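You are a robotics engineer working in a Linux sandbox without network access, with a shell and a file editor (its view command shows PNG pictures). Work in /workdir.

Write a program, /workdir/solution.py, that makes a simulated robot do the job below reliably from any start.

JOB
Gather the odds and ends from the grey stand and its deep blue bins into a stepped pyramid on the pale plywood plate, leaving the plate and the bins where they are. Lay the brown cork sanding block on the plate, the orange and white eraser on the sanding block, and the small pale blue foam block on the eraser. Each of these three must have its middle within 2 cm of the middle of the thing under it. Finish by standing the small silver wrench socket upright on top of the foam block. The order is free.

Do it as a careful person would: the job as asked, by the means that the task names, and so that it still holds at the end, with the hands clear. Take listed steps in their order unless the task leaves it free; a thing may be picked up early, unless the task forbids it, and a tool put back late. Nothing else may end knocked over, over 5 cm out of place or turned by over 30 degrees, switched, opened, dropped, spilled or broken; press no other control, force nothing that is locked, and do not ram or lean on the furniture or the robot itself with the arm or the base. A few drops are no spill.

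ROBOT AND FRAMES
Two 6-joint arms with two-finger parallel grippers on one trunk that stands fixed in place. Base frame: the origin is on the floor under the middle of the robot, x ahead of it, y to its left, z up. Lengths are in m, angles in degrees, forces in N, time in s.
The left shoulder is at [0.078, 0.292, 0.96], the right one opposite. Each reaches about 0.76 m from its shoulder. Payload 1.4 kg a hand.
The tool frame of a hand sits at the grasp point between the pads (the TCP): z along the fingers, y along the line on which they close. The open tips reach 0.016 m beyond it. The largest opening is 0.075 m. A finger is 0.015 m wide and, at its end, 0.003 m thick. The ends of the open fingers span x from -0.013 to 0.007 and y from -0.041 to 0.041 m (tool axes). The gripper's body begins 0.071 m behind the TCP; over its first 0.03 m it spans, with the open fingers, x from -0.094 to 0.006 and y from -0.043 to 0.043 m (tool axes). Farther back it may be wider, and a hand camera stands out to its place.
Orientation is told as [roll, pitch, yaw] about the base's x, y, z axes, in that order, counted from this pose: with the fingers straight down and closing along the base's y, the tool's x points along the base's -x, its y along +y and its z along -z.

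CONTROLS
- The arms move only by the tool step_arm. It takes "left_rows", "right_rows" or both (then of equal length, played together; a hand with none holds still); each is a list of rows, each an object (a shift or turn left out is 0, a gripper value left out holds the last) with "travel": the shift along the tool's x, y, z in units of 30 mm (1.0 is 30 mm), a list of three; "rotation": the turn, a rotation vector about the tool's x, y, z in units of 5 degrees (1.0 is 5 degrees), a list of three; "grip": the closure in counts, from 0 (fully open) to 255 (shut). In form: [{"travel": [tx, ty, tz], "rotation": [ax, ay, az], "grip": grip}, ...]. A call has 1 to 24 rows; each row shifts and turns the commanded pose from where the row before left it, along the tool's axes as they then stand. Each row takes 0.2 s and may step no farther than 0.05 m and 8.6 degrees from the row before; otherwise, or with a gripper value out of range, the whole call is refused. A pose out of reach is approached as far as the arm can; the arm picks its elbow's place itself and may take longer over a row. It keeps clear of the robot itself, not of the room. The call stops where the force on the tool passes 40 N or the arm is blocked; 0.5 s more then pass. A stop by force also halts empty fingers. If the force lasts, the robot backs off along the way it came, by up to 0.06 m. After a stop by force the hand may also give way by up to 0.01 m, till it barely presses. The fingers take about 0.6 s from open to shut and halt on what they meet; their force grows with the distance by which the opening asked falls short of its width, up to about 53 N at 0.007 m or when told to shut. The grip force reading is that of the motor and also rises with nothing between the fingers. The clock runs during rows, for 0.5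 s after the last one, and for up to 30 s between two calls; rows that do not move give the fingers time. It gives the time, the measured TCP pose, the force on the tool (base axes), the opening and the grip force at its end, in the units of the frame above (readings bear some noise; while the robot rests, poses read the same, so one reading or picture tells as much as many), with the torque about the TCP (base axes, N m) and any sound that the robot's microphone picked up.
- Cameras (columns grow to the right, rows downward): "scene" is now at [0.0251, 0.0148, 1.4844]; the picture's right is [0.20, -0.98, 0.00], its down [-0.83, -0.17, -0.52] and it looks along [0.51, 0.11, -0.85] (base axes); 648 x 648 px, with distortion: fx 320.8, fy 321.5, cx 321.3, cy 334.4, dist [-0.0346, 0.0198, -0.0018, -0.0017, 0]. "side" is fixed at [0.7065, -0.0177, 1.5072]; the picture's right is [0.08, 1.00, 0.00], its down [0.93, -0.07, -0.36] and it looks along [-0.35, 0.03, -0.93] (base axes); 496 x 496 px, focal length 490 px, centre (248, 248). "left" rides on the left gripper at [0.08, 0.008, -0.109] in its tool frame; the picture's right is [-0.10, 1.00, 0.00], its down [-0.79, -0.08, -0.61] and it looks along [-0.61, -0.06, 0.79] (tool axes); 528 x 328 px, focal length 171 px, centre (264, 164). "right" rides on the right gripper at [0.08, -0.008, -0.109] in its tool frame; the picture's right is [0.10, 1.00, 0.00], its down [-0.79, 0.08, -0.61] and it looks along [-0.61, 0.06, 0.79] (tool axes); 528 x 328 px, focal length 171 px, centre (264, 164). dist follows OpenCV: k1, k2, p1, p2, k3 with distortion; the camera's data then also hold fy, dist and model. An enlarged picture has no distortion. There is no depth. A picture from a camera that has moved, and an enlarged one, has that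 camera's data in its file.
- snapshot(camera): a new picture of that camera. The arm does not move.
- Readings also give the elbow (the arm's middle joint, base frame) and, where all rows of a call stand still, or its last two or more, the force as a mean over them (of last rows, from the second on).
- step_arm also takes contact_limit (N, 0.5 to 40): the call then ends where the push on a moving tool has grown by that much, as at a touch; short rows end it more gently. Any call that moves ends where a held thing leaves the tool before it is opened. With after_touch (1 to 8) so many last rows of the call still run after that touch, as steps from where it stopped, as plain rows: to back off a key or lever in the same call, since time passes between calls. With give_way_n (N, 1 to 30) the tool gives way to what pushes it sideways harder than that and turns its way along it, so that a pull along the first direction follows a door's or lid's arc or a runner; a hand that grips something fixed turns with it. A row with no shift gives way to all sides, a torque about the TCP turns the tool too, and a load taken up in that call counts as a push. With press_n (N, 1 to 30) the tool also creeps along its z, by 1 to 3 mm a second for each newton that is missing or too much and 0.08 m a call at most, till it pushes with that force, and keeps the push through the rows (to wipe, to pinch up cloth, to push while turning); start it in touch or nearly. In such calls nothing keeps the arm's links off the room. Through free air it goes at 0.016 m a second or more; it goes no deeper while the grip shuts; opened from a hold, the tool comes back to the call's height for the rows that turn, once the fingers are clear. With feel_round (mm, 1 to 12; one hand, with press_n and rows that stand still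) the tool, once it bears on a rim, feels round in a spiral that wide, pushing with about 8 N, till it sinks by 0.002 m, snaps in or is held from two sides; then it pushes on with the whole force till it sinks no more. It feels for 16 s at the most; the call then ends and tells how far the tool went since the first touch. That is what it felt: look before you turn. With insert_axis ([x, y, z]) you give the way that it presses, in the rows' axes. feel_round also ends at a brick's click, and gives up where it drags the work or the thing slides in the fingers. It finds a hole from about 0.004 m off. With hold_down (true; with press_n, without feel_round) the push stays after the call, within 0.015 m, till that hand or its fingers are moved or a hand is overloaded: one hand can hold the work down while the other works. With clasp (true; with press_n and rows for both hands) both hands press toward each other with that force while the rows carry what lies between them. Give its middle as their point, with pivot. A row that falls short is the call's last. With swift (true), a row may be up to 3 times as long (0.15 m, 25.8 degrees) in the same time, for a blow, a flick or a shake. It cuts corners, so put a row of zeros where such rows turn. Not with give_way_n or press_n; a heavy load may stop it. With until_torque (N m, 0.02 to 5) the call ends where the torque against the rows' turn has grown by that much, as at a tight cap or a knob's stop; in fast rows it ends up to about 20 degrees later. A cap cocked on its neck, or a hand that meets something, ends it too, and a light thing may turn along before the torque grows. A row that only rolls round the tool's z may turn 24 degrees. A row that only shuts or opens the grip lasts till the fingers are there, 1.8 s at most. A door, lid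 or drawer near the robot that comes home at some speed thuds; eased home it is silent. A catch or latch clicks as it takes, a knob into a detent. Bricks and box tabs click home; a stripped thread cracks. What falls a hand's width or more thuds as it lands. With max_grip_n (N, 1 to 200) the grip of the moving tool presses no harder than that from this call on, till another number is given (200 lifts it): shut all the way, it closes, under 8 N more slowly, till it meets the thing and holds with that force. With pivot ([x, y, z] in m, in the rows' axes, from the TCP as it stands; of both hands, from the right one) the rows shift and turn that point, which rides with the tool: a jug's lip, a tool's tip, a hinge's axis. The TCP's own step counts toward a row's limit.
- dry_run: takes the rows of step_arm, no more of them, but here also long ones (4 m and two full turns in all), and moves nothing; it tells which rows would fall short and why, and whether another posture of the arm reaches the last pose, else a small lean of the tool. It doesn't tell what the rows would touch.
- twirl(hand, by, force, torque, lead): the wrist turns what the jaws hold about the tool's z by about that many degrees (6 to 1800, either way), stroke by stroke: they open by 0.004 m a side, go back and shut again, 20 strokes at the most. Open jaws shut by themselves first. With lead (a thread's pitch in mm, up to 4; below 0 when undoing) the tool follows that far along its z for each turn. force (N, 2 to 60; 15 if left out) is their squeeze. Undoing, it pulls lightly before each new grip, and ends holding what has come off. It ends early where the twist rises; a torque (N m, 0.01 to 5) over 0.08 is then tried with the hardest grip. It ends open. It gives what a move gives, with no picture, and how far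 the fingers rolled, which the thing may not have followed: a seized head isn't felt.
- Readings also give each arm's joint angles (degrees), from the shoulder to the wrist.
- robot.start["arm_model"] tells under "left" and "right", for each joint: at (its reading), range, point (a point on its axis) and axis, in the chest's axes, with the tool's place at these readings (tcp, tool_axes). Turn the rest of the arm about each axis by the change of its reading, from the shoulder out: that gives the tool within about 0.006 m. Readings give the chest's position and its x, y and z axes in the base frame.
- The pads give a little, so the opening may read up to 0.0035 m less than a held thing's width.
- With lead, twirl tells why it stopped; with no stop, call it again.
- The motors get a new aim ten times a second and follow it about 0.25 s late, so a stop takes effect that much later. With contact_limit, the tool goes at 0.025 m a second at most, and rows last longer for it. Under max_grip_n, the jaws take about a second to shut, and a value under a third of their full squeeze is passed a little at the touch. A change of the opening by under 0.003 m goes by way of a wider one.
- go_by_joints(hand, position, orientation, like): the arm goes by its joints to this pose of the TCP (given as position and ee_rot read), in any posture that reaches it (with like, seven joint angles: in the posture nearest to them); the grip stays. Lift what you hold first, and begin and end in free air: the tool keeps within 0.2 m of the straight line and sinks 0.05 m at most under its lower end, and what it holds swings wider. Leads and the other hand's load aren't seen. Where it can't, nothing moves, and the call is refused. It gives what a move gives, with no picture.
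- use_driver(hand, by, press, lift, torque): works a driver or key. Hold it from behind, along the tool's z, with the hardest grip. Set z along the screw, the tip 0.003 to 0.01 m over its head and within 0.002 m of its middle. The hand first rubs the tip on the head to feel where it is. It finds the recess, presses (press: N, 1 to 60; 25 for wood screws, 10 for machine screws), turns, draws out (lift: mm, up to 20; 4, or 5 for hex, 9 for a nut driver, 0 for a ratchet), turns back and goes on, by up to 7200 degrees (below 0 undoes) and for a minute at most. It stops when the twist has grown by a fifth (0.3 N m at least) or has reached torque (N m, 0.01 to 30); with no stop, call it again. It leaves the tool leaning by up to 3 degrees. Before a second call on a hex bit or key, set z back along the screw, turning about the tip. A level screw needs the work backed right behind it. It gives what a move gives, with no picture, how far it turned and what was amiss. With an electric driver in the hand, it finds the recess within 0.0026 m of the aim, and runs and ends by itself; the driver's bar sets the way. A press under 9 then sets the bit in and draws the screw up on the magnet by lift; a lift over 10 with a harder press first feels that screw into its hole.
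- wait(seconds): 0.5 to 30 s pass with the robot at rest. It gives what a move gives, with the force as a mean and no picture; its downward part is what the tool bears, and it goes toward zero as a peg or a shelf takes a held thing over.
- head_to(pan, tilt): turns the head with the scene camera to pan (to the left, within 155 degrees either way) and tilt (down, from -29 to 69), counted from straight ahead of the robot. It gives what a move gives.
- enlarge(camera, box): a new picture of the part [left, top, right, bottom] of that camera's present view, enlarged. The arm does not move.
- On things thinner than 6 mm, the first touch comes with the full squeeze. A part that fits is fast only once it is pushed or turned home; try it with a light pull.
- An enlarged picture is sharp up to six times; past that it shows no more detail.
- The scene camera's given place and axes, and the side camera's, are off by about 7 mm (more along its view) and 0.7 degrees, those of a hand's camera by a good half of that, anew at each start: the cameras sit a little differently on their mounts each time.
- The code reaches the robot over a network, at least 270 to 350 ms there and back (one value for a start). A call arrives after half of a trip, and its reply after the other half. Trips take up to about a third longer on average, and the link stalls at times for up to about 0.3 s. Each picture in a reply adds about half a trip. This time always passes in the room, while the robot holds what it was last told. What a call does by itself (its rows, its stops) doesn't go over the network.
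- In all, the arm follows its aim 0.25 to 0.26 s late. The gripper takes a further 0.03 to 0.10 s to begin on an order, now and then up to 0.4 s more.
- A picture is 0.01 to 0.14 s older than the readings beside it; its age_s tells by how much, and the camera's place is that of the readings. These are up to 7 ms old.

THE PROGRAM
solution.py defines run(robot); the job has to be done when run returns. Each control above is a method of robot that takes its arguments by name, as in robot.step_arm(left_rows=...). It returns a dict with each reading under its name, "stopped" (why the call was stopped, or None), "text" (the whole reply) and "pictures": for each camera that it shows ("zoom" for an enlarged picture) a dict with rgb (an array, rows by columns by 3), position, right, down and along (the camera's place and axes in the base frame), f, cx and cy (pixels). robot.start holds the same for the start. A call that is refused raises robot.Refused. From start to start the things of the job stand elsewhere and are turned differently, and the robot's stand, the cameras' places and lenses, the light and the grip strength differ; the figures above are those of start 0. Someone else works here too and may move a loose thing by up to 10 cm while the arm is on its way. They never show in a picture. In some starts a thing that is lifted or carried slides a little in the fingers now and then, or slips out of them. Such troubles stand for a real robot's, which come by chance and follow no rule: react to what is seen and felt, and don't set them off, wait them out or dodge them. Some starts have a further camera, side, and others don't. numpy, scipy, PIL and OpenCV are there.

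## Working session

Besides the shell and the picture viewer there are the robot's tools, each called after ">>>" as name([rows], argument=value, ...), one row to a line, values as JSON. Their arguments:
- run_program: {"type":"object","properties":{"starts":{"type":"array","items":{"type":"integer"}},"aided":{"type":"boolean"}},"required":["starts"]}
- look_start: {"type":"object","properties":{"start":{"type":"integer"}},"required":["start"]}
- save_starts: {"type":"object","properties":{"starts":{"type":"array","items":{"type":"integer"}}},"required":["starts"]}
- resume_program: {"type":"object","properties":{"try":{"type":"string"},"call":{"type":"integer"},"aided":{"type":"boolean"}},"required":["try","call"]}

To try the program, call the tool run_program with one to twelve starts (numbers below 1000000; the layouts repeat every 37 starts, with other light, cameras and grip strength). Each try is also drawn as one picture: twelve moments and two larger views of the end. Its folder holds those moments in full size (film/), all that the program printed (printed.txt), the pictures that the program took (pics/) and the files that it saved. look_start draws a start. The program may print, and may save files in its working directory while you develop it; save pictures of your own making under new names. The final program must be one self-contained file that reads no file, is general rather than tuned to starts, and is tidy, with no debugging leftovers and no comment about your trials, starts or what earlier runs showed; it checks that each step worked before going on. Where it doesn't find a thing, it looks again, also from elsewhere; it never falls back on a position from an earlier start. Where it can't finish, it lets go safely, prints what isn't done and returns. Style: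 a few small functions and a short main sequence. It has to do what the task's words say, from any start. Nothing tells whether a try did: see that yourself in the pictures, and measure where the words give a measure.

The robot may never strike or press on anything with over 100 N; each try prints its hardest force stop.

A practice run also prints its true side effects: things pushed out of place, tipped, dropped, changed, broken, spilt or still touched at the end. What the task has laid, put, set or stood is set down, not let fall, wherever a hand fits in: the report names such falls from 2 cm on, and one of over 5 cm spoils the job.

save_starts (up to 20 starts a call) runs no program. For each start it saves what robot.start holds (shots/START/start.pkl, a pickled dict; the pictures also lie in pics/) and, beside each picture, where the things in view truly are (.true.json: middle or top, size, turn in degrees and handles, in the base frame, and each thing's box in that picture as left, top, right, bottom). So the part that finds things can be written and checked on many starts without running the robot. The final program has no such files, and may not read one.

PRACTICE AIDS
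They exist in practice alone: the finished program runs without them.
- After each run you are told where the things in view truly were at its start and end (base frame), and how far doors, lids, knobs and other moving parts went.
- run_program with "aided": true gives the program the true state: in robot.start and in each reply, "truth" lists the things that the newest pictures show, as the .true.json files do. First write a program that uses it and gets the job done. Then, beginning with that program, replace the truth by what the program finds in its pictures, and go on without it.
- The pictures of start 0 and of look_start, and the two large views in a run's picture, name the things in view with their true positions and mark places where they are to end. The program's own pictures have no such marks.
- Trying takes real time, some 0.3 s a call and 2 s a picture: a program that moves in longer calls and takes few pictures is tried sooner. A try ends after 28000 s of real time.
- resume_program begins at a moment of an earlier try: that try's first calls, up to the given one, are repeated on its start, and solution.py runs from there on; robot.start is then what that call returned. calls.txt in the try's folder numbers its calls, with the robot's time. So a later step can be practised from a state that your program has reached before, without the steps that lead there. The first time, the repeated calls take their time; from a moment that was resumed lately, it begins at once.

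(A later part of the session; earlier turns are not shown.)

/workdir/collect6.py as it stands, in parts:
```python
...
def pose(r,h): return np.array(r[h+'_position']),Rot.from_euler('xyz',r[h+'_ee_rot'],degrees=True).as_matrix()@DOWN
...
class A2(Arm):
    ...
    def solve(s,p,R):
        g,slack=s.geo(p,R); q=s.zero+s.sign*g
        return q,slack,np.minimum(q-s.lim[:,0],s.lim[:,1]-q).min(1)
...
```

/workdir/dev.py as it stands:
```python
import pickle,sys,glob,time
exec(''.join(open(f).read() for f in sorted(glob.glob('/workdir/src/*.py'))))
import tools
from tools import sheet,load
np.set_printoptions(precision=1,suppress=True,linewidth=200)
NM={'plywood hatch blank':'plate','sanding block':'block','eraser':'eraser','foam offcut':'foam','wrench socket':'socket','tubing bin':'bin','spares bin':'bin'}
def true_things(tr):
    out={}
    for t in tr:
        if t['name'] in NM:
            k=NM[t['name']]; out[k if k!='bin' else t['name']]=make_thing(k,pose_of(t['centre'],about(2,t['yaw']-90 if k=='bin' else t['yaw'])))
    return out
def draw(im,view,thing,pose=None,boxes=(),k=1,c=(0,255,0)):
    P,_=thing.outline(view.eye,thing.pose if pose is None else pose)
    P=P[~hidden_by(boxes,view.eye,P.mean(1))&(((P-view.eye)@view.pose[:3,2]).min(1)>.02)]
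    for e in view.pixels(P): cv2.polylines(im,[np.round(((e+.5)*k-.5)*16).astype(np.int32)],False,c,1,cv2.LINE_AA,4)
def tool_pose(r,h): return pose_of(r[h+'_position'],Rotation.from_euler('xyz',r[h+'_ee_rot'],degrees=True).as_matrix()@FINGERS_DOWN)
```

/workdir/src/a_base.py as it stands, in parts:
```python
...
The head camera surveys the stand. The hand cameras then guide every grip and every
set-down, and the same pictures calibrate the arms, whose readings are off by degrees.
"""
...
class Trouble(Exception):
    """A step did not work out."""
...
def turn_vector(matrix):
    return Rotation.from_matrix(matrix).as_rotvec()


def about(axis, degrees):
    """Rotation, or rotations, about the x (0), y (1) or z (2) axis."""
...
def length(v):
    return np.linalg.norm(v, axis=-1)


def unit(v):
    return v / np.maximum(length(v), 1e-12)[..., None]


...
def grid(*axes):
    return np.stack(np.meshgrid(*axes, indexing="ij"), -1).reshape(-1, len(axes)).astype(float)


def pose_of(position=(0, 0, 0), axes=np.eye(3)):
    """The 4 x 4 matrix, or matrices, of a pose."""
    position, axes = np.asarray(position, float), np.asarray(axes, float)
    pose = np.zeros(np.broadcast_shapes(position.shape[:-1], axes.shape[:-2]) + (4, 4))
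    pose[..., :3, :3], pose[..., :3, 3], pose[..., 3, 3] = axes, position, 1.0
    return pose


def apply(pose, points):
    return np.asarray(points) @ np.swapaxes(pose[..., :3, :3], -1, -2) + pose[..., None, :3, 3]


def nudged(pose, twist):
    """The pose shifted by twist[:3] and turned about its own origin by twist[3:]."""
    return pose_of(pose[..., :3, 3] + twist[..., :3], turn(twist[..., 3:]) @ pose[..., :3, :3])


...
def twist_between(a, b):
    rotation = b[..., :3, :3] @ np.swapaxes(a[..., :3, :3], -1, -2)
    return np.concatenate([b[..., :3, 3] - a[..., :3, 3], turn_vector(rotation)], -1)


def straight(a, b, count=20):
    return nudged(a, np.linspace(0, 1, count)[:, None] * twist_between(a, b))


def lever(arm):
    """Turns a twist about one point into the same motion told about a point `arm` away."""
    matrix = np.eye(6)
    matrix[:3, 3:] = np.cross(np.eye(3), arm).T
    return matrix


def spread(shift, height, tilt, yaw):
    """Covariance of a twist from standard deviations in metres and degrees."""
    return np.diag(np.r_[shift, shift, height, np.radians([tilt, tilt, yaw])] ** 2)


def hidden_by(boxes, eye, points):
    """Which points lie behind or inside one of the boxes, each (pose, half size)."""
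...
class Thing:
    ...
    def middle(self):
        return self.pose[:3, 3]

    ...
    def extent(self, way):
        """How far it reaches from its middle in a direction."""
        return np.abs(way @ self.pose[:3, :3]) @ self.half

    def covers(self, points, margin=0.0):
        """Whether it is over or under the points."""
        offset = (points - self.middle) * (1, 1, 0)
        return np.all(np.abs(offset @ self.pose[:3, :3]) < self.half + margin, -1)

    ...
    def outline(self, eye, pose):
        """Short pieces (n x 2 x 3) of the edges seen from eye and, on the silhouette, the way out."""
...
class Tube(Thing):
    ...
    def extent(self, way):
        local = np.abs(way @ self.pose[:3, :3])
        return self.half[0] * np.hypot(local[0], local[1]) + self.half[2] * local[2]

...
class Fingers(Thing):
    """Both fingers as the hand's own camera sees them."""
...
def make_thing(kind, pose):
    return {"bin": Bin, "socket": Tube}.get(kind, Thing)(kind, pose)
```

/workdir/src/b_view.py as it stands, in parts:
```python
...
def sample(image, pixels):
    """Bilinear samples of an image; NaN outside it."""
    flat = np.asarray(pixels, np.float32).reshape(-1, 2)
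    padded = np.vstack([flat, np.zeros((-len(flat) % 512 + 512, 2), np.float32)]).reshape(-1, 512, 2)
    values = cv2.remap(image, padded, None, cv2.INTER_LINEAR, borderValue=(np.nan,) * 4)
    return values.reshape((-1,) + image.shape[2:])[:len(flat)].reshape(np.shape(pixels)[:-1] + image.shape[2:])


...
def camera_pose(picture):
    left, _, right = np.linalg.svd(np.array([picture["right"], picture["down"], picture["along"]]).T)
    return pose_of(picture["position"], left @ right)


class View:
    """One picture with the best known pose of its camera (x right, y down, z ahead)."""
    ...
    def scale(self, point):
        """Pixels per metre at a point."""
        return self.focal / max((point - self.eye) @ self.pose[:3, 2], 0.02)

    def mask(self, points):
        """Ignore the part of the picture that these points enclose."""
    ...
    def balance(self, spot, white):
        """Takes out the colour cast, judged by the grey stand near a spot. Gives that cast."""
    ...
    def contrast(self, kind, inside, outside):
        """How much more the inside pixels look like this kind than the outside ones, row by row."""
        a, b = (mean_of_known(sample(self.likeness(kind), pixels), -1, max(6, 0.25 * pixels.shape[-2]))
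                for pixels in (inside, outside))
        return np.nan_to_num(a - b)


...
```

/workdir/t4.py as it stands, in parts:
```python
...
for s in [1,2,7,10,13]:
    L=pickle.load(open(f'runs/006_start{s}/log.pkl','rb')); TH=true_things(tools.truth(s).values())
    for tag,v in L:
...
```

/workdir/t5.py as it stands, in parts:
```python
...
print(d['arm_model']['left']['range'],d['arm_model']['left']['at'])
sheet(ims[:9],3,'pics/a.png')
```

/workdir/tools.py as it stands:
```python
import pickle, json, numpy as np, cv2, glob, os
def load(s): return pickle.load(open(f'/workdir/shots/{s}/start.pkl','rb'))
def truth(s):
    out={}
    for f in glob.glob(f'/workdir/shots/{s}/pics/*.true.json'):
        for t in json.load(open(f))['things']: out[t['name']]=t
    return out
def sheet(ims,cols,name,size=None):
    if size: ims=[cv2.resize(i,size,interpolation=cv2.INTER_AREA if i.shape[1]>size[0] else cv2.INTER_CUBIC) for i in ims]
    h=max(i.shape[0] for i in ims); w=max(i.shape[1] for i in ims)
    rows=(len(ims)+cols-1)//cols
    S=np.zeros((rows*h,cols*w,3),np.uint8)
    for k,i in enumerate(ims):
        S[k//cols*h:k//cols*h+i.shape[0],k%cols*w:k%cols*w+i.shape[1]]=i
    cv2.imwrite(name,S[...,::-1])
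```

```bash
cd /workdir && cat > t7.py <<'EOF'
from dev import *
np.set_printoptions(precision=2)
names=set()
for s in range(37):
    T=tools.truth(s); TH=true_things(T.values()); names|=set(T)
    b=TH['tubing bin']; f=b.pose[:3,0]; g=-b.pose[:3,1]
    sh=T.get('maroon dust sheet'); c=np.array([v for k,v in sh.items() if 'corner' in k][0]) if sh else np.zeros((1,3))
    o=lambda k: (round(TH[k].middle@g,2),round(TH[k].middle@f,2))
    print(s,'sheet',(c@f).min().round(2),'bin',*o('tubing bin'),'| foam',*o('foam'),'| plate',*o('plate'),'| block',*o('block'),'| socket',*o('socket'))
print(names)
EOF
python t7.py
```

```text
0 sheet 0.47 bin 0.39 0.15 | foam 0.56 0.13 | plate 0.51 -0.13 | block 0.67 -0.07 | socket 0.36 -0.14
1 sheet 0.47 bin 0.44 0.23 | foam 0.61 0.21 | plate 0.49 -0.0 | block 0.64 -0.02 | socket 0.58 -0.17
2 sheet 0.42 bin 0.42 0.15 | foam 0.59 0.13 | plate 0.49 -0.07 | block 0.67 -0.12 | socket 0.47 -0.14
3 sheet 0.47 bin 0.39 0.26 | foam 0.56 0.24 | plate 0.36 0.03 | block 0.62 0.02 | socket 0.44 -0.12
4 sheet 0.47 bin 0.34 0.25 | foam 0.51 0.23 | plate 0.5 -0.09 | block 0.7 0.05 | socket 0.38 -0.02
5 sheet 0.47 bin 0.39 0.26 | foam 0.56 0.24 | plate 0.44 0.02 | block 0.62 0.03 | socket 0.45 -0.11
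6 sheet 0.42 bin 0.39 0.21 | foam 0.56 0.19 | plate 0.35 -0.03 | block 0.56 -0.11 | socket 0.41 -0.18
7 sheet 0.0 bin 0.39 0.3 | foam 0.56 0.28 | plate 0.45 0.08 | block 0.69 0.02 | socket 0.45 -0.01
8 sheet 0.47 bin 0.39 0.26 | foam 0.56 0.24 | plate 0.48 0.06 | block 0.65 -0.02 | socket 0.52 -0.06
9 sheet 0.47 bin 0.44 0.3 | foam 0.61 0.29 | plate 0.39 0.07 | block 0.69 0.09 | socket 0.53 0.01
10 sheet 0.47 bin 0.44 0.33 | foam 0.61 0.31 | plate 0.46 0.1 | block 0.61 0.03 | socket 0.5 -0.08
11 sheet 0.47 bin 0.44 0.15 | foam 0.61 0.13 | plate 0.47 -0.11 | block 0.67 -0.02 | socket 0.39 -0.18
12 sheet 0.47 bin 0.39 0.25 | foam 0.56 0.23 | plate 0.53 -0.06 | block 0.65 0.03 | socket 0.33 -0.04
13 sheet 0.47 bin 0.39 0.24 | foam 0.56 0.22 | plate 0.49 0.05 | block 0.56 -0.04 | socket 0.33 -0.06
14 sheet 0.47 bin 0.34 0.27 | foam 0.51 0.25 | plate 0.38 -0.07 | block 0.67 -0.07 | socket 0.52 -0.1
15 sheet 0.42 bin 0.36 0.15 | foam 0.52 0.13 | plate 0.4 -0.04 | block 0.57 -0.16 | socket 0.4 -0.2
16 sheet 0.47 bin 0.34 0.28 | foam 0.51 0.26 | plate 0.31 0.06 | block 0.56 0.04 | socket 0.42 -0.04
17 sheet 0.47 bin 0.4 0.2 | foam 0.57 0.18 | plate 0.51 -0.02 | block 0.7 0.0 | socket 0.61 -0.1
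18 sheet 0.47 bin 0.34 0.17 | foam 0.51 0.15 | plate 0.31 -0.06 | block 0.67 -0.08 | socket 0.51 -0.12
19 sheet 0.47 bin 0.39 0.28 | foam 0.56 0.26 | plate 0.5 -0.01 | block 0.69 -0.05 | socket 0.43 -0.13
20 sheet 0.47 bin 0.34 0.25 | foam 0.51 0.23 | plate 0.41 -0.11 | block 0.7 0.08 | socket 0.52 -0.13
21 sheet 0.47 bin 0.39 0.16 | foam 0.56 0.14 | plate 0.41 -0.05 | block 0.61 -0.14 | socket 0.38 -0.19
22 sheet 0.47 bin 0.34 0.24 | foam 0.51 0.22 | plate 0.42 -0.0 | block 0.66 -0.08 | socket 0.43 -0.19
23 sheet 0.42 bin 0.39 0.21 | foam 0.56 0.19 | plate 0.4 -0.07 | block 0.63 -0.0 | socket 0.55 -0.18
24 sheet 0.47 bin 0.39 0.33 | foam 0.56 0.31 | plate 0.4 0.11 | block 0.67 0.16 | socket 0.52 -0.1
25 sheet 0.52 bin 0.39 0.32 | foam 0.56 0.3 | plate 0.38 0.1 | block 0.73 0.12 | socket 0.51 -0.03
26 sheet 0.47 bin 0.39 0.17 | foam 0.56 0.15 | plate 0.5 -0.06 | block 0.69 -0.15 | socket 0.4 -0.18
27 sheet 0.47 bin 0.39 0.24 | foam 0.56 0.22 | plate 0.51 -0.11 | block 0.67 -0.02 | socket 0.38 -0.06
28 sheet 0.47 bin 0.39 0.28 | foam 0.56 0.26 | plate 0.48 0.07 | block 0.68 -0.04 | socket 0.44 -0.19
29 sheet 0.42 bin 0.34 0.15 | foam 0.52 0.13 | plate 0.38 -0.05 | block 0.56 -0.12 | socket 0.37 -0.17
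30 sheet 0.47 bin 0.39 0.29 | foam 0.56 0.27 | plate 0.49 0.06 | block 0.68 0.04 | socket 0.45 -0.18
31 sheet 0.47 bin 0.39 0.27 | foam 0.56 0.25 | plate 0.43 0.04 | block 0.65 0.05 | socket 0.58 -0.05
32 sheet 0.42 bin 0.39 0.1 | foam 0.56 0.08 | plate 0.43 -0.13 | block 0.61 -0.12 | socket 0.58 -0.21
33 sheet 0.47 bin 0.34 0.16 | foam 0.51 0.14 | plate 0.33 -0.06 | block 0.57 -0.1 | socket 0.5 -0.18
34 sheet 0.47 bin 0.34 0.24 | foam 0.51 0.22 | plate 0.44 0.03 | block 0.65 0.02 | socket 0.35 -0.11
35 sheet 0.42 bin 0.35 0.15 | foam 0.52 0.13 | plate 0.41 -0.08 | block 0.67 -0.02 | socket 0.51 -0.24
36 sheet 0.47 bin 0.42 0.2 | foam 0.59 0.18 | plate 0.43 -0.0 | block 0.69 0.01 | socket 0.57 -0.12
{'spanner', 'plywood hatch blank', 'tubing bin', 'blue parts bin', 'sanding block', 'spares bin', 'eraser', 'wrench socket', 'maroon dust sheet', 'foam offcut'}
```

```bash
cd /workdir && cat > src/c_arm.py <<'EOF'


# ---------------------------------------------------------------- arms and cameras

class Linkage:
    """Kinematics of one arm in degrees: a yaw, three pitches, a yaw and a roll."""
    AXES = (2, 1, 1, 1, 2, 0)
    LEAST_BEND = 7.0

    def __init__(self, start, hand):
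        model, joints = start["arm_model"][hand], [0, 1, 3, 4, 5, 6]
        points, axes, ranges, at = (np.array(model[key])[joints] for key in ("point", "axis", "range", "at"))
        chest = pose_of(start["chest position"], np.transpose(start["chest axes"]))
        points, axes = apply(chest, points), unit(axes @ chest[:3, :3].T)
        tool = chest @ pose_of(model["tcp"], np.transpose(model["tool_axes"]))
        wrist = points[4] + axes[4] * ((points[5] - points[4]) @ axes[4])
        self.base = np.r_[points[0, :2], points[1, 2]]
        self.links = np.r_[0, length(np.diff([self.base, *points[1:4], wrist], axis=0)), 0]
        self.to_tool = pose_of(axes=about(1, 90)) @ pose_of((tool[:3, 3] - wrist) @ tool[:3, :3])
        angles = self.angles(tool)
        signs = np.sign((self.motions(angles)[3:].T * axes).sum(1))
        self.limits = np.sort(angles[:, None] + signs[:, None] * (ranges - at[:, None]), 1)
        self.limits[2, 0] = max(self.limits[2, 0], self.LEAST_BEND)

    def frames(self, angles):
        steps = [pose_of((link, 0, 0), about(axis, angles[..., k]))
                 for k, (link, axis) in enumerate(zip(self.links, self.AXES))]
        return list(itertools.accumulate([pose_of(self.base)] + steps, np.matmul))[1:]

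    def pose(self, angles):
        return self.frames(angles)[-1] @ self.to_tool

    def motions(self, angles):
        """The tool's twist for one degree of each joint, as columns."""
        frames, tool = self.frames(angles), self.pose(angles)[:3, 3]
        axes = np.array([frame[:3, axis] for frame, axis in zip(frames, self.AXES)])
        return np.radians(np.hstack([np.cross(axes, [tool - frame[:3, 3] for frame in frames]), axes])).T

    def angles(self, pose):
        """Joint angles for tool poses; the elbow comes out straight where one is out of reach."""
        _, offset, upper, fore, short, _ = self.links
        wrist = pose @ np.linalg.inv(self.to_tool)
        x, y, z = (wrist[..., k, 3] - self.base[k] for k in range(3))
        yaw = np.arctan2(y, x)
        local = about(2, -np.degrees(yaw)) @ wrist[..., :3, :3]
        pitch = np.pi / 2 - np.arctan2(local[..., 0, 0], -local[..., 2, 0])
        out, down = np.hypot(x, y) - offset - short * np.cos(pitch), -z - short * np.sin(pitch)
        bend = np.arccos(np.clip((out ** 2 + down ** 2 - upper ** 2 - fore ** 2) / (2 * upper * fore), -1, 1))
        shoulder = np.arctan2(down, out) - np.arctan2(fore * np.sin(bend), upper + fore * np.cos(bend))
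        return np.degrees(np.stack([yaw, shoulder, bend, pitch - shoulder - bend,
                                    np.arcsin(np.clip(local[..., 1, 0], -1, 1)),
                                    np.arctan2(-local[..., 1, 2], local[..., 1, 1])], -1))

    def margin(self, angles):
        return np.minimum(angles - self.limits[:, 0], self.limits[:, 1] - angles).min(-1)


class Unknown:
    """Six numbers that the pictures reveal bit by bit."""

    def __init__(self):
        self.value = np.zeros(6)

    def correct(self, change):
        self.value = self.value + change


class Belief:
    """Kalman filter over the things' poses and the robot's errors, six numbers to a part."""

    def __init__(self):
        self.slots, self.covariance = {}, np.zeros((0, 0))

    def loosen(self, part, covariance, keep=1.0):
        """Adds doubt about a part, after keeping only so much of its former error."""
        if part not in self.slots:
            self.slots[part] = slice(len(self.covariance), len(self.covariance) + 6)
            self.covariance = np.pad(self.covariance, (0, 6))
        slot = self.slots[part]
        self.covariance[slot] *= keep
        self.covariance[:, slot] *= keep
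        self.covariance[slot, slot] += covariance

    def matrix(self, links):
        matrix = np.zeros((6, len(self.covariance)))
        for part, link in links.items():
            matrix[:, self.slots[part]] = link
        return matrix

    def doubt(self, links):
        """Covariance of a twist that depends on the parts through the matrices in `links`."""
        return self.matrix(links) @ self.covariance @ self.matrix(links).T

    def update(self, links, prior, found):
        shared = self.covariance @ self.matrix(links).T
        change = shared @ np.linalg.solve(prior, found.twist)
        gain = found.information @ np.linalg.inv(np.eye(6) + prior @ found.information)
        self.covariance = self.covariance - shared @ (gain + gain.T) @ shared.T / 2
        for part, slot in self.slots.items():
            part.correct(change[slot])


class Head:
    """The head camera."""

    def __init__(self, robot, belief):
        self.robot, self.error, self.white = robot, Unknown(), None
        self.picture = robot.start["pictures"]["scene"]
        belief.loosen(self.error, spread(0.007, 0.009, 0.6, 0.6))

    def camera(self):
        return nudged(camera_pose(self.picture), self.error.value)

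    def camera_errors(self):
        return {self.error: np.eye(6)}

    def view(self, points):
        """An enlarged picture of the part of the stand that holds these points."""
        pixels = View(self.picture, self.camera()).pixels(points)
        rows, columns = self.picture["rgb"].shape[:2]
        half = int(np.clip(np.ptp(pixels, axis=0).max() / 2, 54, min(rows, columns) // 2))
        x, y = np.clip((pixels.min(0) + pixels.max(0)) / 2, half, (columns - half, rows - half)).astype(int).tolist()
        reply = self.robot.enlarge(camera="scene", box=[x - half, y - half, x + half, y + half])
        view = View(reply["pictures"]["zoom"], self.camera())
        self.white = view.balance(points.mean(0), self.white)
        return view


class Arm:
    """One arm: where it truly is, and how to get it to a true pose in spite of its friction."""
    FRICTION = np.array([0.23, 0.85, 0.4, 0.3, 0.27, 0.27])  # degrees that a joint stops short
    DRIFT = spread(0.0025, 0.0025, 0.5, 0.5)  # the part of its error that changes with posture

    def __init__(self, robot, hand, belief):
        self.robot, self.hand, self.belief = robot, hand, belief
        self.side = 1 if hand == "left" else -1
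        self.linkage = Linkage(robot.start, hand)
        self.offsets, self.drift = Unknown(), Unknown()
        self.read(robot.start)
        self.aim = self.angles
        self.ways, self.friction, self.sag = np.zeros(6), self.FRICTION, np.zeros(6)
        self.held, self.white, self.mount_known = None, None, False
        picture = robot.start["pictures"][hand]
        self.mount = np.linalg.inv(self.linkage.pose(self.angles)) @ camera_pose(picture)
        self.view(picture, WORK_AREA.mean(0))
        self.forget_errors()

    def forget_errors(self):
        """The joints' offsets tilt the hand by degrees but shift the fingertips only a little."""
        places = pose_of(grid((0.35, 0.55), [0.15 * self.side], [0.65]), FINGERS_DOWN)
        shifts = np.vstack([self.linkage.motions(angles)[:3] for angles in self.linkage.angles(places)])
        information = np.diag(np.array([1.0, 2.0, 3.0, 4.0, 2.0, 2.0]) ** -2) + shifts.T @ shifts / 0.009 ** 2
        for part, covariance in ((self.offsets, np.linalg.inv(information)), (self.drift, self.DRIFT)):
            part.value = np.zeros(6)
            self.belief.loosen(part, covariance, keep=0.0)

    def read(self, reply):
        axes = Rotation.from_euler("xyz", reply[self.hand + "_ee_rot"], degrees=True).as_matrix() @ FINGERS_DOWN
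        self.angles = self.linkage.angles(pose_of(reply[self.hand + "_position"], axes))
        self.opening = reply[self.hand + "_grip_width"]

    def pose_at(self, angles):
        """The tool's true pose at these joint readings."""
        return nudged(self.linkage.pose(angles + self.offsets.value), self.drift.value)

    def angles_for(self, pose):
        return self.linkage.angles(nudged(pose, -self.drift.value)) - self.offsets.value

    def margin(self, pose):
        """Degrees between the joints and their limits at true poses; negative out of reach."""
        angles = self.angles_for(pose)
        return np.minimum(self.linkage.margin(angles), angles[..., 2] + self.offsets.value[2] - Linkage.LEAST_BEND)

    def pose(self):
        return self.pose_at(self.angles)

    def camera(self):
        return self.pose() @ self.mount

    def camera_errors(self):
        to_camera = lever(self.pose()[:3, :3] @ self.mount[:3, 3])
        return {self.offsets: to_camera @ self.linkage.motions(self.angles + self.offsets.value), self.drift: to_camera}

    def view(self, picture, spot):
        """The hand camera's picture in the tool frame. The open fingers tell how the camera sits."""
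        view = View(picture, self.camera())
        self.white = view.balance(spot, self.white)
        view.pose, fingers = self.mount, Fingers(self.opening, pose_of())
        if not self.mount_known and self.opening > WIDEST - 0.002:
            link = -lever(-view.eye)
            found = fit(view, fingers, [], link @ spread(0.0035, 0.0035, 0.4, 0.4) @ link.T)
            self.mount_known = found.strength > 0.55
            if self.mount_known:
                view.pose = self.mount = nudged(self.mount, np.linalg.solve(link, found.twist))
        for finger in fingers.corners:
            view.mask(finger[:, :4].reshape(-1, 3))
            view.mask(finger[:, 3:].reshape(-1, 3))
        view.mask(grid((-0.094, 0.007), (-0.05, 0.05), (-0.058, -0.16)))
        return view

    def step(self, rows, **options):
        """Plays rows. Gives why the robot stopped early, if it did."""
        for first in range(0, len(rows), 24):
            before = self.angles
            reply = self.robot.step_arm(**{self.hand + "_rows": rows[first:first + 24]}, **options)
            self.read(reply)
            keep = np.exp(-np.abs(self.angles - before).max() / 50)
            self.drift.value *= keep
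            self.belief.loosen(self.drift, (1 - keep ** 2) * self.DRIFT, keep)
            if reply["stopped"]:
                self.aim = self.angles + self.sag
                return reply["stopped"]
        return None

    def rows_along(self, aims, pace):
        """Rows that take the command through these joint angles at `pace` metres a row."""
        poses = self.linkage.pose(aims)
        twists = twist_between(poses[:-1], poses[1:])
        effort = np.r_[0, np.maximum(length(twists[:, :3]) / pace, length(twists[:, 3:]) / 0.125).cumsum()]
        marks = np.linspace(0, effort[-1], int(effort[-1]) + 2)
        poses = self.linkage.pose(np.stack([np.interp(marks, effort, joint) for joint in aims.T], 1))
        return [{"travel": (step[:3, 3] / 0.03).tolist(), "rotation": np.degrees(turn_vector(step[:3, :3]) / 5).tolist()}
                for step in np.linalg.inv(poses[:-1]) @ poses[1:]]

    def follow(self, path, pace=0.03, free=True):
        """Moves through joint readings. Each joint is led by its friction, learnt in free air."""
        aims = [self.aim]
        for before, angles in zip([self.angles, *path], path):
            self.ways = np.clip(self.ways + (angles - before) / 0.08, -1, 1)
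            aims.append(np.clip(angles + self.ways * self.friction + self.sag, *(self.linkage.limits + (-3, 0)).T))
        self.aim = aims[-1]
        stopped = self.step(self.rows_along(np.array(aims), pace) + [{}])
        if stopped:
            raise Trouble(f"the {self.hand} arm stopped: {stopped}")
        miss = path[-1] - self.angles
        if free and np.abs(miss).max() < 2.5:
            self.sag = self.sag + 0.5 * miss
            self.friction = np.clip(self.friction + 0.2 * miss * self.ways, 0.3 * self.FRICTION, 1.6 * self.FRICTION)

    def move(self, goal, pace=0.015, free=True):
        """Straight to a true pose."""
        path = straight(self.pose(), goal)
        if self.margin(path[-1]) < -2:
            raise Trouble(f"the {self.hand} arm cannot reach there")
        self.follow(self.angles_for(path[1:]), pace, free)

    def settle(self, goal, tolerance, free=True):
        """Corrects until the tool is within `tolerance` of the goal sideways, twice that in height."""
        for _ in range(4):
            if length((self.pose() - goal)[:3, 3] * (1, 1, 0.5)) < tolerance:
                break
            self.move(goal, free=free)

    def grip(self, opening, force=200):
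        stopped = self.step([{"grip": round(255 * (1 - opening / WIDEST))}, {}], max_grip_n=force)
        if stopped:
            raise Trouble(f"the {self.hand} fingers stopped: {stopped}")
EOF
cat > src/d_cell.py <<'EOF'


# ---------------------------------------------------------------- seeing the work

RESTING = spread(0.02, 0.0003, 0.2, 8.0)  # doubt about a thing just found lying flat


class Cell:
    """The robot and what it knows of the things on the stand."""

    def __init__(self, robot):
        self.robot, self.belief = robot, Belief()
        self.head = Head(robot, self.belief)
        self.arms = [Arm(robot, hand, self.belief) for hand in ("left", "right")]
        self.things, self.bins = {}, []

    def others(self, thing=None):
        return [other for other in [*self.things.values(), *self.bins] if other is not thing]

    def boxes(self, but=None, grow=0.0):
        return [box for other in self.others(but) for box in other.boxes(grow)]

    def enter(self, thing, covariance):
        self.belief.loosen(thing, covariance, keep=0.0)
        if thing.kind == "bin":
            self.bins.append(thing)
        else:
            self.things[thing.kind] = thing

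    def ground(self, kind, points):
        """The height of what a thing of this kind would lie on at these points."""
        height = np.full(points.shape[:-1], STAND_TOP)
        below = [] if kind == "bin" else self.bins + [self.things[k] for k in STACK[:STACK.index(kind)] if k in self.things]
        for other in below:
            top = STAND_TOP + BIN_FLOOR if other.kind == "bin" else other.top
            height = np.where(other.covers(points), np.maximum(height, top), height)
        return height


def is_good(found, least=1.0):
    return found.contrast > 0.3 * least and found.strength > 0.3 * least


def observe(cell, source, view, thing, least=1.0):
    """Looks for a thing where it is believed to be and learns from it. Tells if it was there."""
    view.pose = source.camera()
    links = {part: -lever(thing.middle - view.eye) @ link for part, link in source.camera_errors().items()}
    links[thing] = np.eye(6)
    prior = cell.belief.doubt(links) + spread(0.0007, 0.0007, 0.3, 0.4)
    found = fit(view, thing, cell.boxes(thing, 0.001), prior)
    if not is_good(found, least) or found.twist @ np.linalg.solve(prior, found.twist) > 40:
        return False
    cell.belief.update(links, prior, found)
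    view.pose = source.camera()
    return True


def share_in_view(cell, view, thing):
    """How much of the thing's outline the picture should show."""
    points = thing.outline(view.eye, thing.pose)[0].mean(1)
    shown = np.isfinite(sample(view.shades, view.pixels(points))[:, 0])
    return np.mean(shown & ~hidden_by(cell.boxes(thing, 0.001), view.eye, points))


def candidates(cell, view, kind, area, rest):
    """Poses within an area, resting on the side `rest`, at which the picture has the kind's colour."""
    model = make_thing(kind, pose_of(axes=rest))
    height, spacing = model.extent(UP), np.clip(0.2 * np.median(model.half), 0.002, 0.008)
    spots = grid(*(np.arange(low, high, spacing) for low, high in area.T), [0])
    spots[:, 2] = cell.ground(kind, spots) + height
    likeness = np.nan_to_num(view.likeness(kind), nan=0.0 if kind != "socket" else -5.0)
    if kind == "socket":
        likeness = 4 * (likeness - cv2.GaussianBlur(likeness, (0, 0), 0.01 * view.scale(spots.mean(0))))
    near = sample(cv2.dilate(likeness, np.ones((9, 9))), view.pixels(spots + height * UP * (kind != "bin")))
    spots = spots[np.nan_to_num(near) > 0.5]
    if kind == "socket":
        surroundings = spots[:, None] + about(2, np.arange(0, 360, 30))[:, :, 0] * 0.03
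        known = cell.ground(kind, spots) > STAND_TOP
        spots = spots[known | (np.nan_to_num(sample(view.likeness("stand"), view.pixels(surroundings))).mean(1) > 0.45)]
    if not len(spots):
        return []
    yaws = [0] if kind == "socket" else np.arange(0, 360 if kind in ("eraser", "bin") else 180, 15)
    scores, centre = [], spots.mean(0)
    for yaw in yaws:
        marks = model.marks(view.eye, pose_of(centre, about(2, yaw) @ rest), 1.5 / view.scale(centre))
        marks = [points[::len(points) // 36 + 1] - centre for points in marks]
        scores.append(view.contrast(kind, *(view.pixels(spots[:, None] + points) for points in marks)))
    best, poses = np.max(scores, 0), []
    for _ in range(5):
        index = np.argmax(best)
        if best[index] > 0.25:
            poses.append(pose_of(spots[index], about(2, yaws[np.argmax(scores, 0)[index]]) @ rest))
        best[length(spots - spots[index]) < model.half[1] + 0.005] = 0
    if kind == "bin":
        poses += [pose @ pose_of(axes=about(2, 180)) for pose in poses]
    return poses


def search(cell, source, view, kind, area):
    """Looks for a thing anywhere in an area and takes it into the belief. Tells if it was found."""
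    view.pose, best, choice = source.camera(), 0.0, None
    for pose in candidates(cell, view, kind, area, np.eye(3)):
        thing = make_thing(kind, pose)
        found = fit(view, thing, cell.boxes(cell.things.get(kind), 0.001), spread(0.005, 0.004, 0.7, 6.0))
        thing.correct(found.twist * (1, 1, 0, 0, 0, 1))
        taken = kind == "bin" and any(other.covers(thing.middle, 0.06) for other in cell.bins)
        score = min(found.contrast, 1.0) + found.strength
        if is_good(found, 1.2) and not taken and score > best:
            best, choice = score, thing
    if choice is not None:
        choice.pose[2, 3] += cell.ground(kind, choice.middle) - choice.foot
        cell.enter(choice, RESTING)
        observe(cell, source, view, choice)
    return choice is not None


def corners(area):
    return grid(*area.T, [STAND_TOP])


def around(point, reach):
    return point[:2] + np.array([[-reach], [reach]])


def refit_held(arm, view):
    """Finds how the held thing now sits between the fingers."""
    for slide in (0.0015, 0.006):
        prior = np.diag(np.array([slide, 0.0005, slide, 0.015, 25 * slide, 0.015]) ** 2)
        found = fit(view, arm.held, [], prior)
        if is_good(found, 1.3) and found.twist @ np.linalg.solve(prior, found.twist) < 12:
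            arm.held.correct(found.twist)
            return


def look(cell, arm, wanted):
    """Takes a hand camera picture and learns from all it shows. The wanted thing must be there."""
    view = arm.view(cell.robot.snapshot(camera=arm.hand)["pictures"][arm.hand], cell.things["plate"].middle)
    if arm.held:
        refit_held(arm, view)
        view.mask(apply(arm.held.pose, grid(*[(-1, 1)] * 3) * arm.held.half))
    view.pose = arm.camera()
    seen = wanted is None or observe(cell, arm, view, wanted)
    for thing in sorted(cell.others(wanted), key=lambda other: (other.kind == "bin", length(other.middle - view.eye))):
        if view.scale(thing.middle) > 400 and share_in_view(cell, view, thing) > 0.25:
            observe(cell, arm, view, thing, 1.3)
    if not seen:
        cell.belief.loosen(wanted, spread(0.008, 0.001, 1.0, 8.0))
        if not observe(cell, arm, view, wanted, 1.2):
            raise Trouble(f"the {wanted.kind} is not where it was")
EOF
cat > t8.py <<'EOF'
from dev import *
class Fake:
    def __init__(s,st): s.start=st
    def enlarge(s,**k): return s.next
    def snapshot(s,**k): return s.next
ims=[];hs=[]
for s in [1,2,7,10,13]:
    L=pickle.load(open(f'runs/006_start{s}/log.pkl','rb')); R=Fake(L[0][1]); D=dict(L)
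    TH=true_things(tools.truth(s).values()); t0=time.time()
    cell=Cell(R); R.next=D['zoom']; V=cell.head.view(corners(WORK_AREA))
    for k in ['bin','bin']+STACK: 
        if not search(cell,cell.head,V,k,WORK_AREA): print('MISSING',k)
    print(s,'t',round(time.time()-t0,1),[a.mount_known for a in cell.arms])
    def rep():
        for t in cell.others():
            o=min([x for x in TH.values() if x.kind==t.kind],key=lambda x:length(x.middle-t.middle)); e=twist_between(o.pose,t.pose)
            print(t.kind,e[:2]*1000,round((np.degrees(e[5])+90)%180-90 if t.kind not in('bin','eraser') else np.degrees(e[5]),1),end=' | ')
        print()
    rep()
    im=np.uint8(V.rgb)
    for t in cell.others(): draw(im,V,t,boxes=cell.boxes(t,.001))
    ims.append(im)
    o_obs=observe
    for tag,v in L:
        if tag!='hand': continue
        h,n,r,sn=v; a=cell.arms[h=='right']; before=a.angles; a.read(r); R.next=sn
        keep=0.3; a.drift.value*=keep; cell.belief.loosen(a.drift,(1-keep**2)*a.DRIFT,keep)
        log=[];o_fit=fit
        def fit(view,thing,boxes,prior):
            f=o_fit(view,thing,boxes,prior); log.append(f'{thing.kind}:{f.contrast:.2f}/{f.strength:.2f}/{f.twist@np.linalg.solve(prior,f.twist):.0f}'); globals()['LV']=view; return f
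        t0=time.time()
        try: look(cell,a,cell.things[NM[n]])
        except Trouble as e: log.append('TROUBLE')
        fit=o_fit
        e=twist_between(a.linkage.pose(a.angles),a.pose())
        print('  ',h[0],e[:3]*1000,np.degrees(e[3:]),a.drift.value[:3]*1000,*log,round(time.time()-t0,1))
        im=np.uint8(LV.rgb)
        for t in cell.others(): draw(im,LV,t,boxes=cell.boxes(t,.001))
        hs.append(im)
    rep()
sheet(ims,3,'pics/a.png'); sheet(hs[1::4][:12],3,'pics/b.png')
EOF
python t8.py
```

```text
MISSING bin
1 t 2.2 [np.True_, np.True_]
plate [-2.  -2.8] 0.1 | block [-1.2 -3.1] -0.3 | eraser [-2.  -2.4] 2.5 | foam [ 2.4 -3.1] 9.3 | socket [-2. -4.] -32.0 | bin [19.7 14.5] 180.0 | 
   l [-4.5  7.3 -2.7] [ 2.   1.4 -0.5] [ 0.5  0.4 -0.3] 0.1Traceback (most recent call last):
  File "/workdir/t8.py", line 37, in <module>
    im=np.uint8(LV.rgb)
                ^^
NameError: name 'LV' is not defined. Did you mean: 'L'?
```

```bash
cd /workdir && sed -i 's/^from dev import \*/from dev import *\nimport dev/; s/log=\[\];o_fit=fit/log=[];o_fit=dev.fit/; s/^        t0=time.time()$/        t0=time.time(); dev.fit=fit/; s/        fit=o_fit/        dev.fit=o_fit/' t8.py && python t8.py
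```

```text
MISSING bin
1 t 2.7 [np.True_, np.True_]
plate [-2.  -2.8] 0.1 | block [-1.2 -3.1] -0.3 | eraser [-2.  -2.4] 2.5 | foam [ 2.4 -3.1] 9.3 | socket [-2. -4.] -32.0 | bin [19.7 14.5] 180.0 | 
   l [-4.5  7.3 -2.7] [ 2.   1.4 -0.5] [ 0.5  0.4 -0.3] plate:0.99/0.70/3 socket:1.25/0.49/2 eraser:0.00/0.00/0 bin:0.35/0.11/0 0.1
   l [-6.2  1.1 -1.2] [ 0.7  1.8 -0.3] [ 0.1 -2.4 -0.7] eraser:1.00/0.81/4 plate:0.57/0.30/2 block:0.97/0.71/0 socket:0.94/0.45/2 bin:0.00/0.00/0 0.1
   l [-5.   9.5 -2.2] [ 2.9  1.6 -0.1] [ 1.7  1.1 -0.1] plate:1.00/0.64/7 block:0.99/0.70/1 socket:0.75/0.49/1 bin:0.60/0.40/1 0.1
   r [-5.1 -9.7 -4. ] [-1.   1.2 -2.6] [-1.1 -1.1 -0.3] plate:0.97/0.59/5 eraser:0.00/0.00/0 block:0.98/0.68/1 socket:0.75/0.44/2 bin:0.55/0.23/0 0.1
   r [-6.7 -6.5 -4.2] [ 0.5  2.7 -4.4] [-0.5  0.6  1.1] block:0.99/0.66/3 foam:0.00/0.00/0 bin:0.77/0.47/25 0.1
   r [-5.1 -5.   5.3] [-0.8  1.1 -3.3] [0.5 1.7 4.5] socket:0.75/0.39/4 block:0.98/0.61/4 0.1
   r [ -2.7 -10.   -1.7] [-1.9  1.1 -3.2] [-0.2 -1.6 -0.4] plate:1.00/0.64/3 block:1.00/0.69/1 0.1
   r [-8.  -9.4  4.1] [-0.8  1.3 -3.4] [0.8 0.  2.6] socket:1.19/0.43/2 block:1.00/0.60/2 plate:0.99/0.44/5 0.1
plate [-5.  -0.2] 0.4 | block [-2.4 -0.6] -0.6 | eraser [-6.7  1.5] -0.5 | foam [-1.9  0.1] 9.3 | socket [-3.5 -2.8] -32.0 | bin [10.7 15.4] 179.5 | 
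2 t 2.7 [np.True_, np.True_]
plate [ 7.3 11.2] -0.2 | block [ 8.4 11.1] -0.1 | eraser [ 8.4 12.7] 0.8 | foam [10.7 10.9] 8.1 | socket [-72.  450.9] 38.0 | bin [27.7 15.1] 0.8 | bin [12.7 15.1] -0.7 | 
   l [-0.4 13.5 -5.7] [2.7 1.9 6.1] [ 1.5  1.8 -1.4] eraser:1.00/0.77/11 socket:0.57/0.26/6 bin:0.63/0.40/24 0.1
   l [ -7.2  10.1 -14.1] [2.6 2.7 4.9] [-1.  -1.  -1.9] foam:1.00/0.63/8 block:0.74/0.72/44 bin:0.29/0.32/3 bin:0.66/0.52/4 0.1
   l [ -4.6  21.3 -11.8] [3.7 3.6 0.8] [ 0.7  2.6 -0. ] plate:0.97/0.50/33 block:0.96/0.73/5 bin:0.35/0.56/2 0.1
   r [2.9 1.5 1.7] [ 1.1 -2.3  0.1] [-1.4 -0.6  0.4] plate:0.99/0.69/3 block:0.98/0.74/1 bin:0.30/0.41/1 bin:0.40/0.48/1 0.1
   r [2.6 5.6 6. ] [ 0.8 -2.5  0.2] [-2.9  0.4  0. ] block:1.00/0.72/6 bin:0.66/0.61/2 0.1
   r [4.4 4.5 4.6] [ 1.1 -2.4  0.2] [ 0.1 -0.1  1.2] socket:0.00/0.00/0 plate:0.99/0.69/1 block:1.00/0.74/1 bin:0.75/0.60/2 socket:0.00/0.00/0 TROUBLE 0.1
   r [5.  4.5 3.1] [ 0.9 -2.5 -0. ] [-0.7 -1.   0.7] plate:1.00/0.69/0 block:1.00/0.75/2 bin:0.00/0.00/0 0.1
   r [4.7 4.2 2.7] [ 0.8 -2.5 -0.3] [ 0.2 -0.2  0.3] socket:0.00/0.00/0 plate:1.00/0.66/0 block:1.00/0.72/0 bin:0.89/0.72/3 socket:0.00/0.00/0 TROUBLE 0.1
plate [4.6 2.3] 0.8 | block [7.4 4.4] 0.8 | eraser [4.3 2.7] 1.6 | foam [3.  6.1] -0.2 | socket [-72.  450.9] 38.0 | bin [15.1  4.5] -0.4 | bin [4.2 8.6] 0.0 | 
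MISSING bin
MISSING block
7 t 2.3 [np.True_, np.True_]
plate [-16.9  14. ] 1.1 | eraser [-18.1  16.8] 1.4 | foam [-18.4  16.9] 0.7 | socket [-16.6  12.3] -43.2 | bin [ 2.8 40.7] 2.2 | 
   r [-5.5  5.6  0.3] [ 1.8 -0.7 -1.1] [-1.2  1.1  0.4] plate:0.97/0.65/6 socket:0.57/0.39/0 eraser:0.00/0.00/0 0.1Traceback (most recent call last):
  File "/workdir/t8.py", line 33, in <module>
    try: look(cell,a,cell.things[NM[n]])
                     ~~~~~~~~~~~^^^^^^^
KeyError: 'block'
```

View /workdir/pics/a.png

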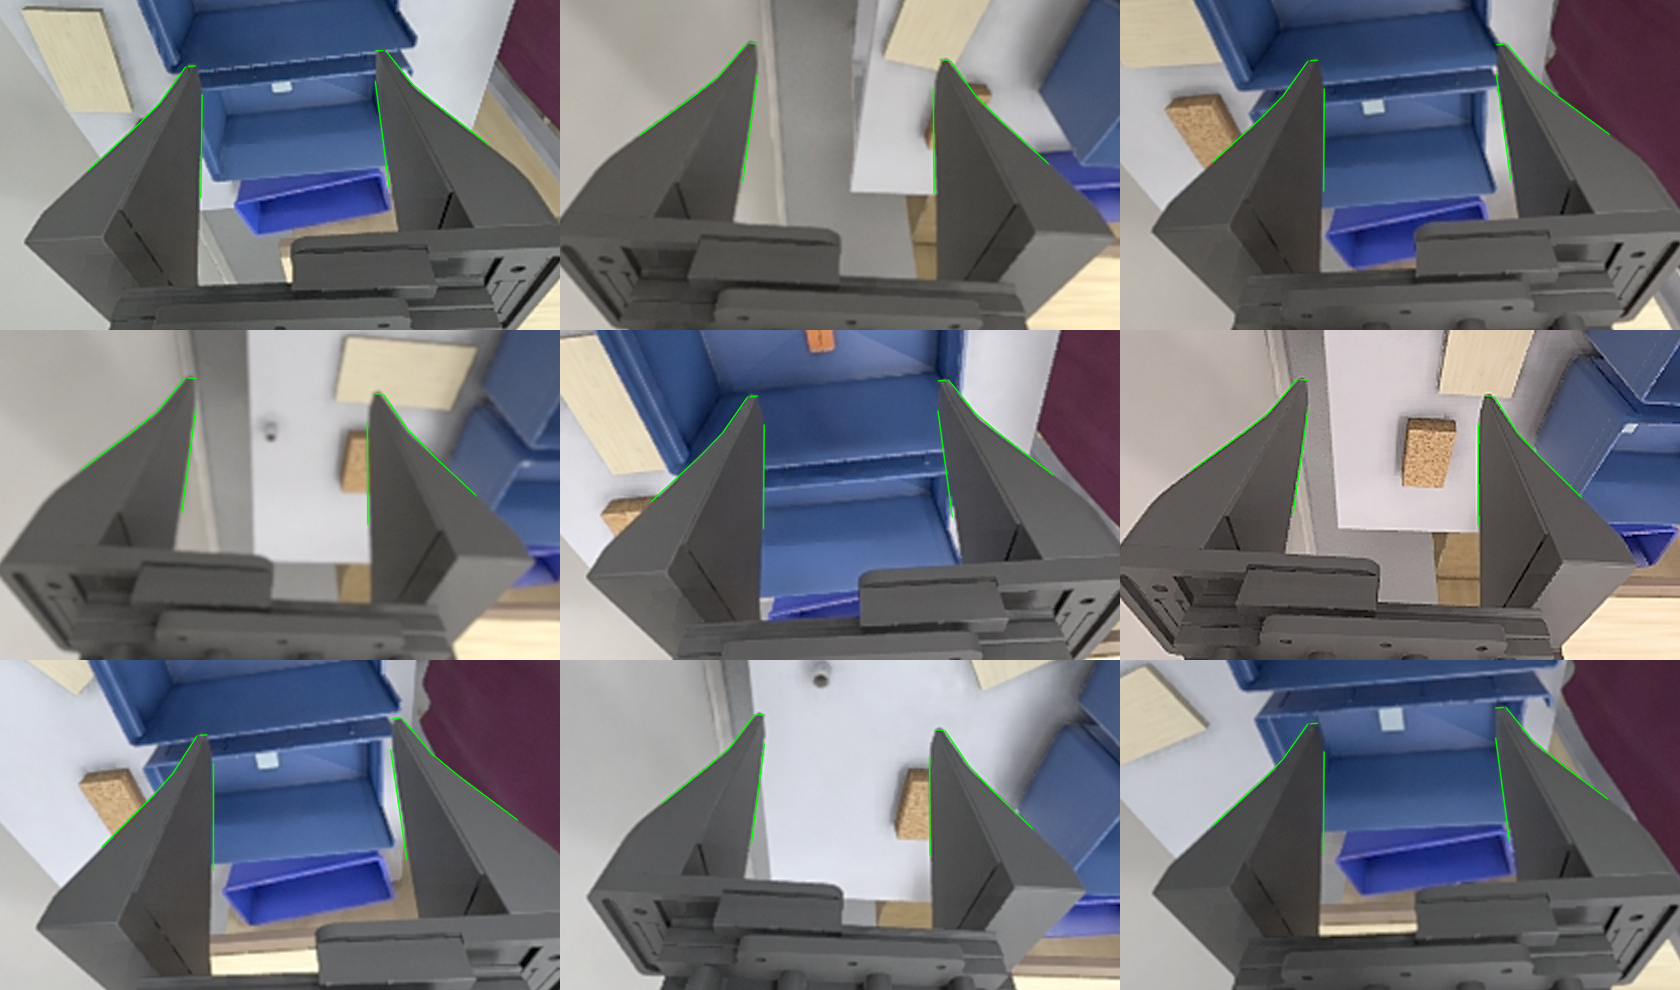

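```bash
cd /workdir && cat > t9.py <<'EOF'
from dev import *
class Fake:
    def __init__(s,st): s.start=st
    def enlarge(s,**k): return s.next
ims=[];ms=[]
for s in [1,2,7]:
    L=pickle.load(open(f'runs/006_start{s}/log.pkl','rb')); R=Fake(L[0][1]); D=dict(L)
    TH=true_things(tools.truth(s).values())
    cell=Cell(R); R.next=D['zoom']; V=cell.head.view(corners(WORK_AREA))
    im=np.uint8(V.rgb); ims.append(im[:500,:560])
    m=np.uint8(255*np.dstack([V.likeness('block'),V.likeness('foam'),V.likeness('bin')])).copy()
    for k,t in TH.items():
        if t.kind=='bin': draw(m,V,t,c=(255,255,255))
    ms.append(m[:500,:560])
sheet(ims+ms,3,'pics/a.png')
EOF
python t9.py
```

```text
(no output)
```

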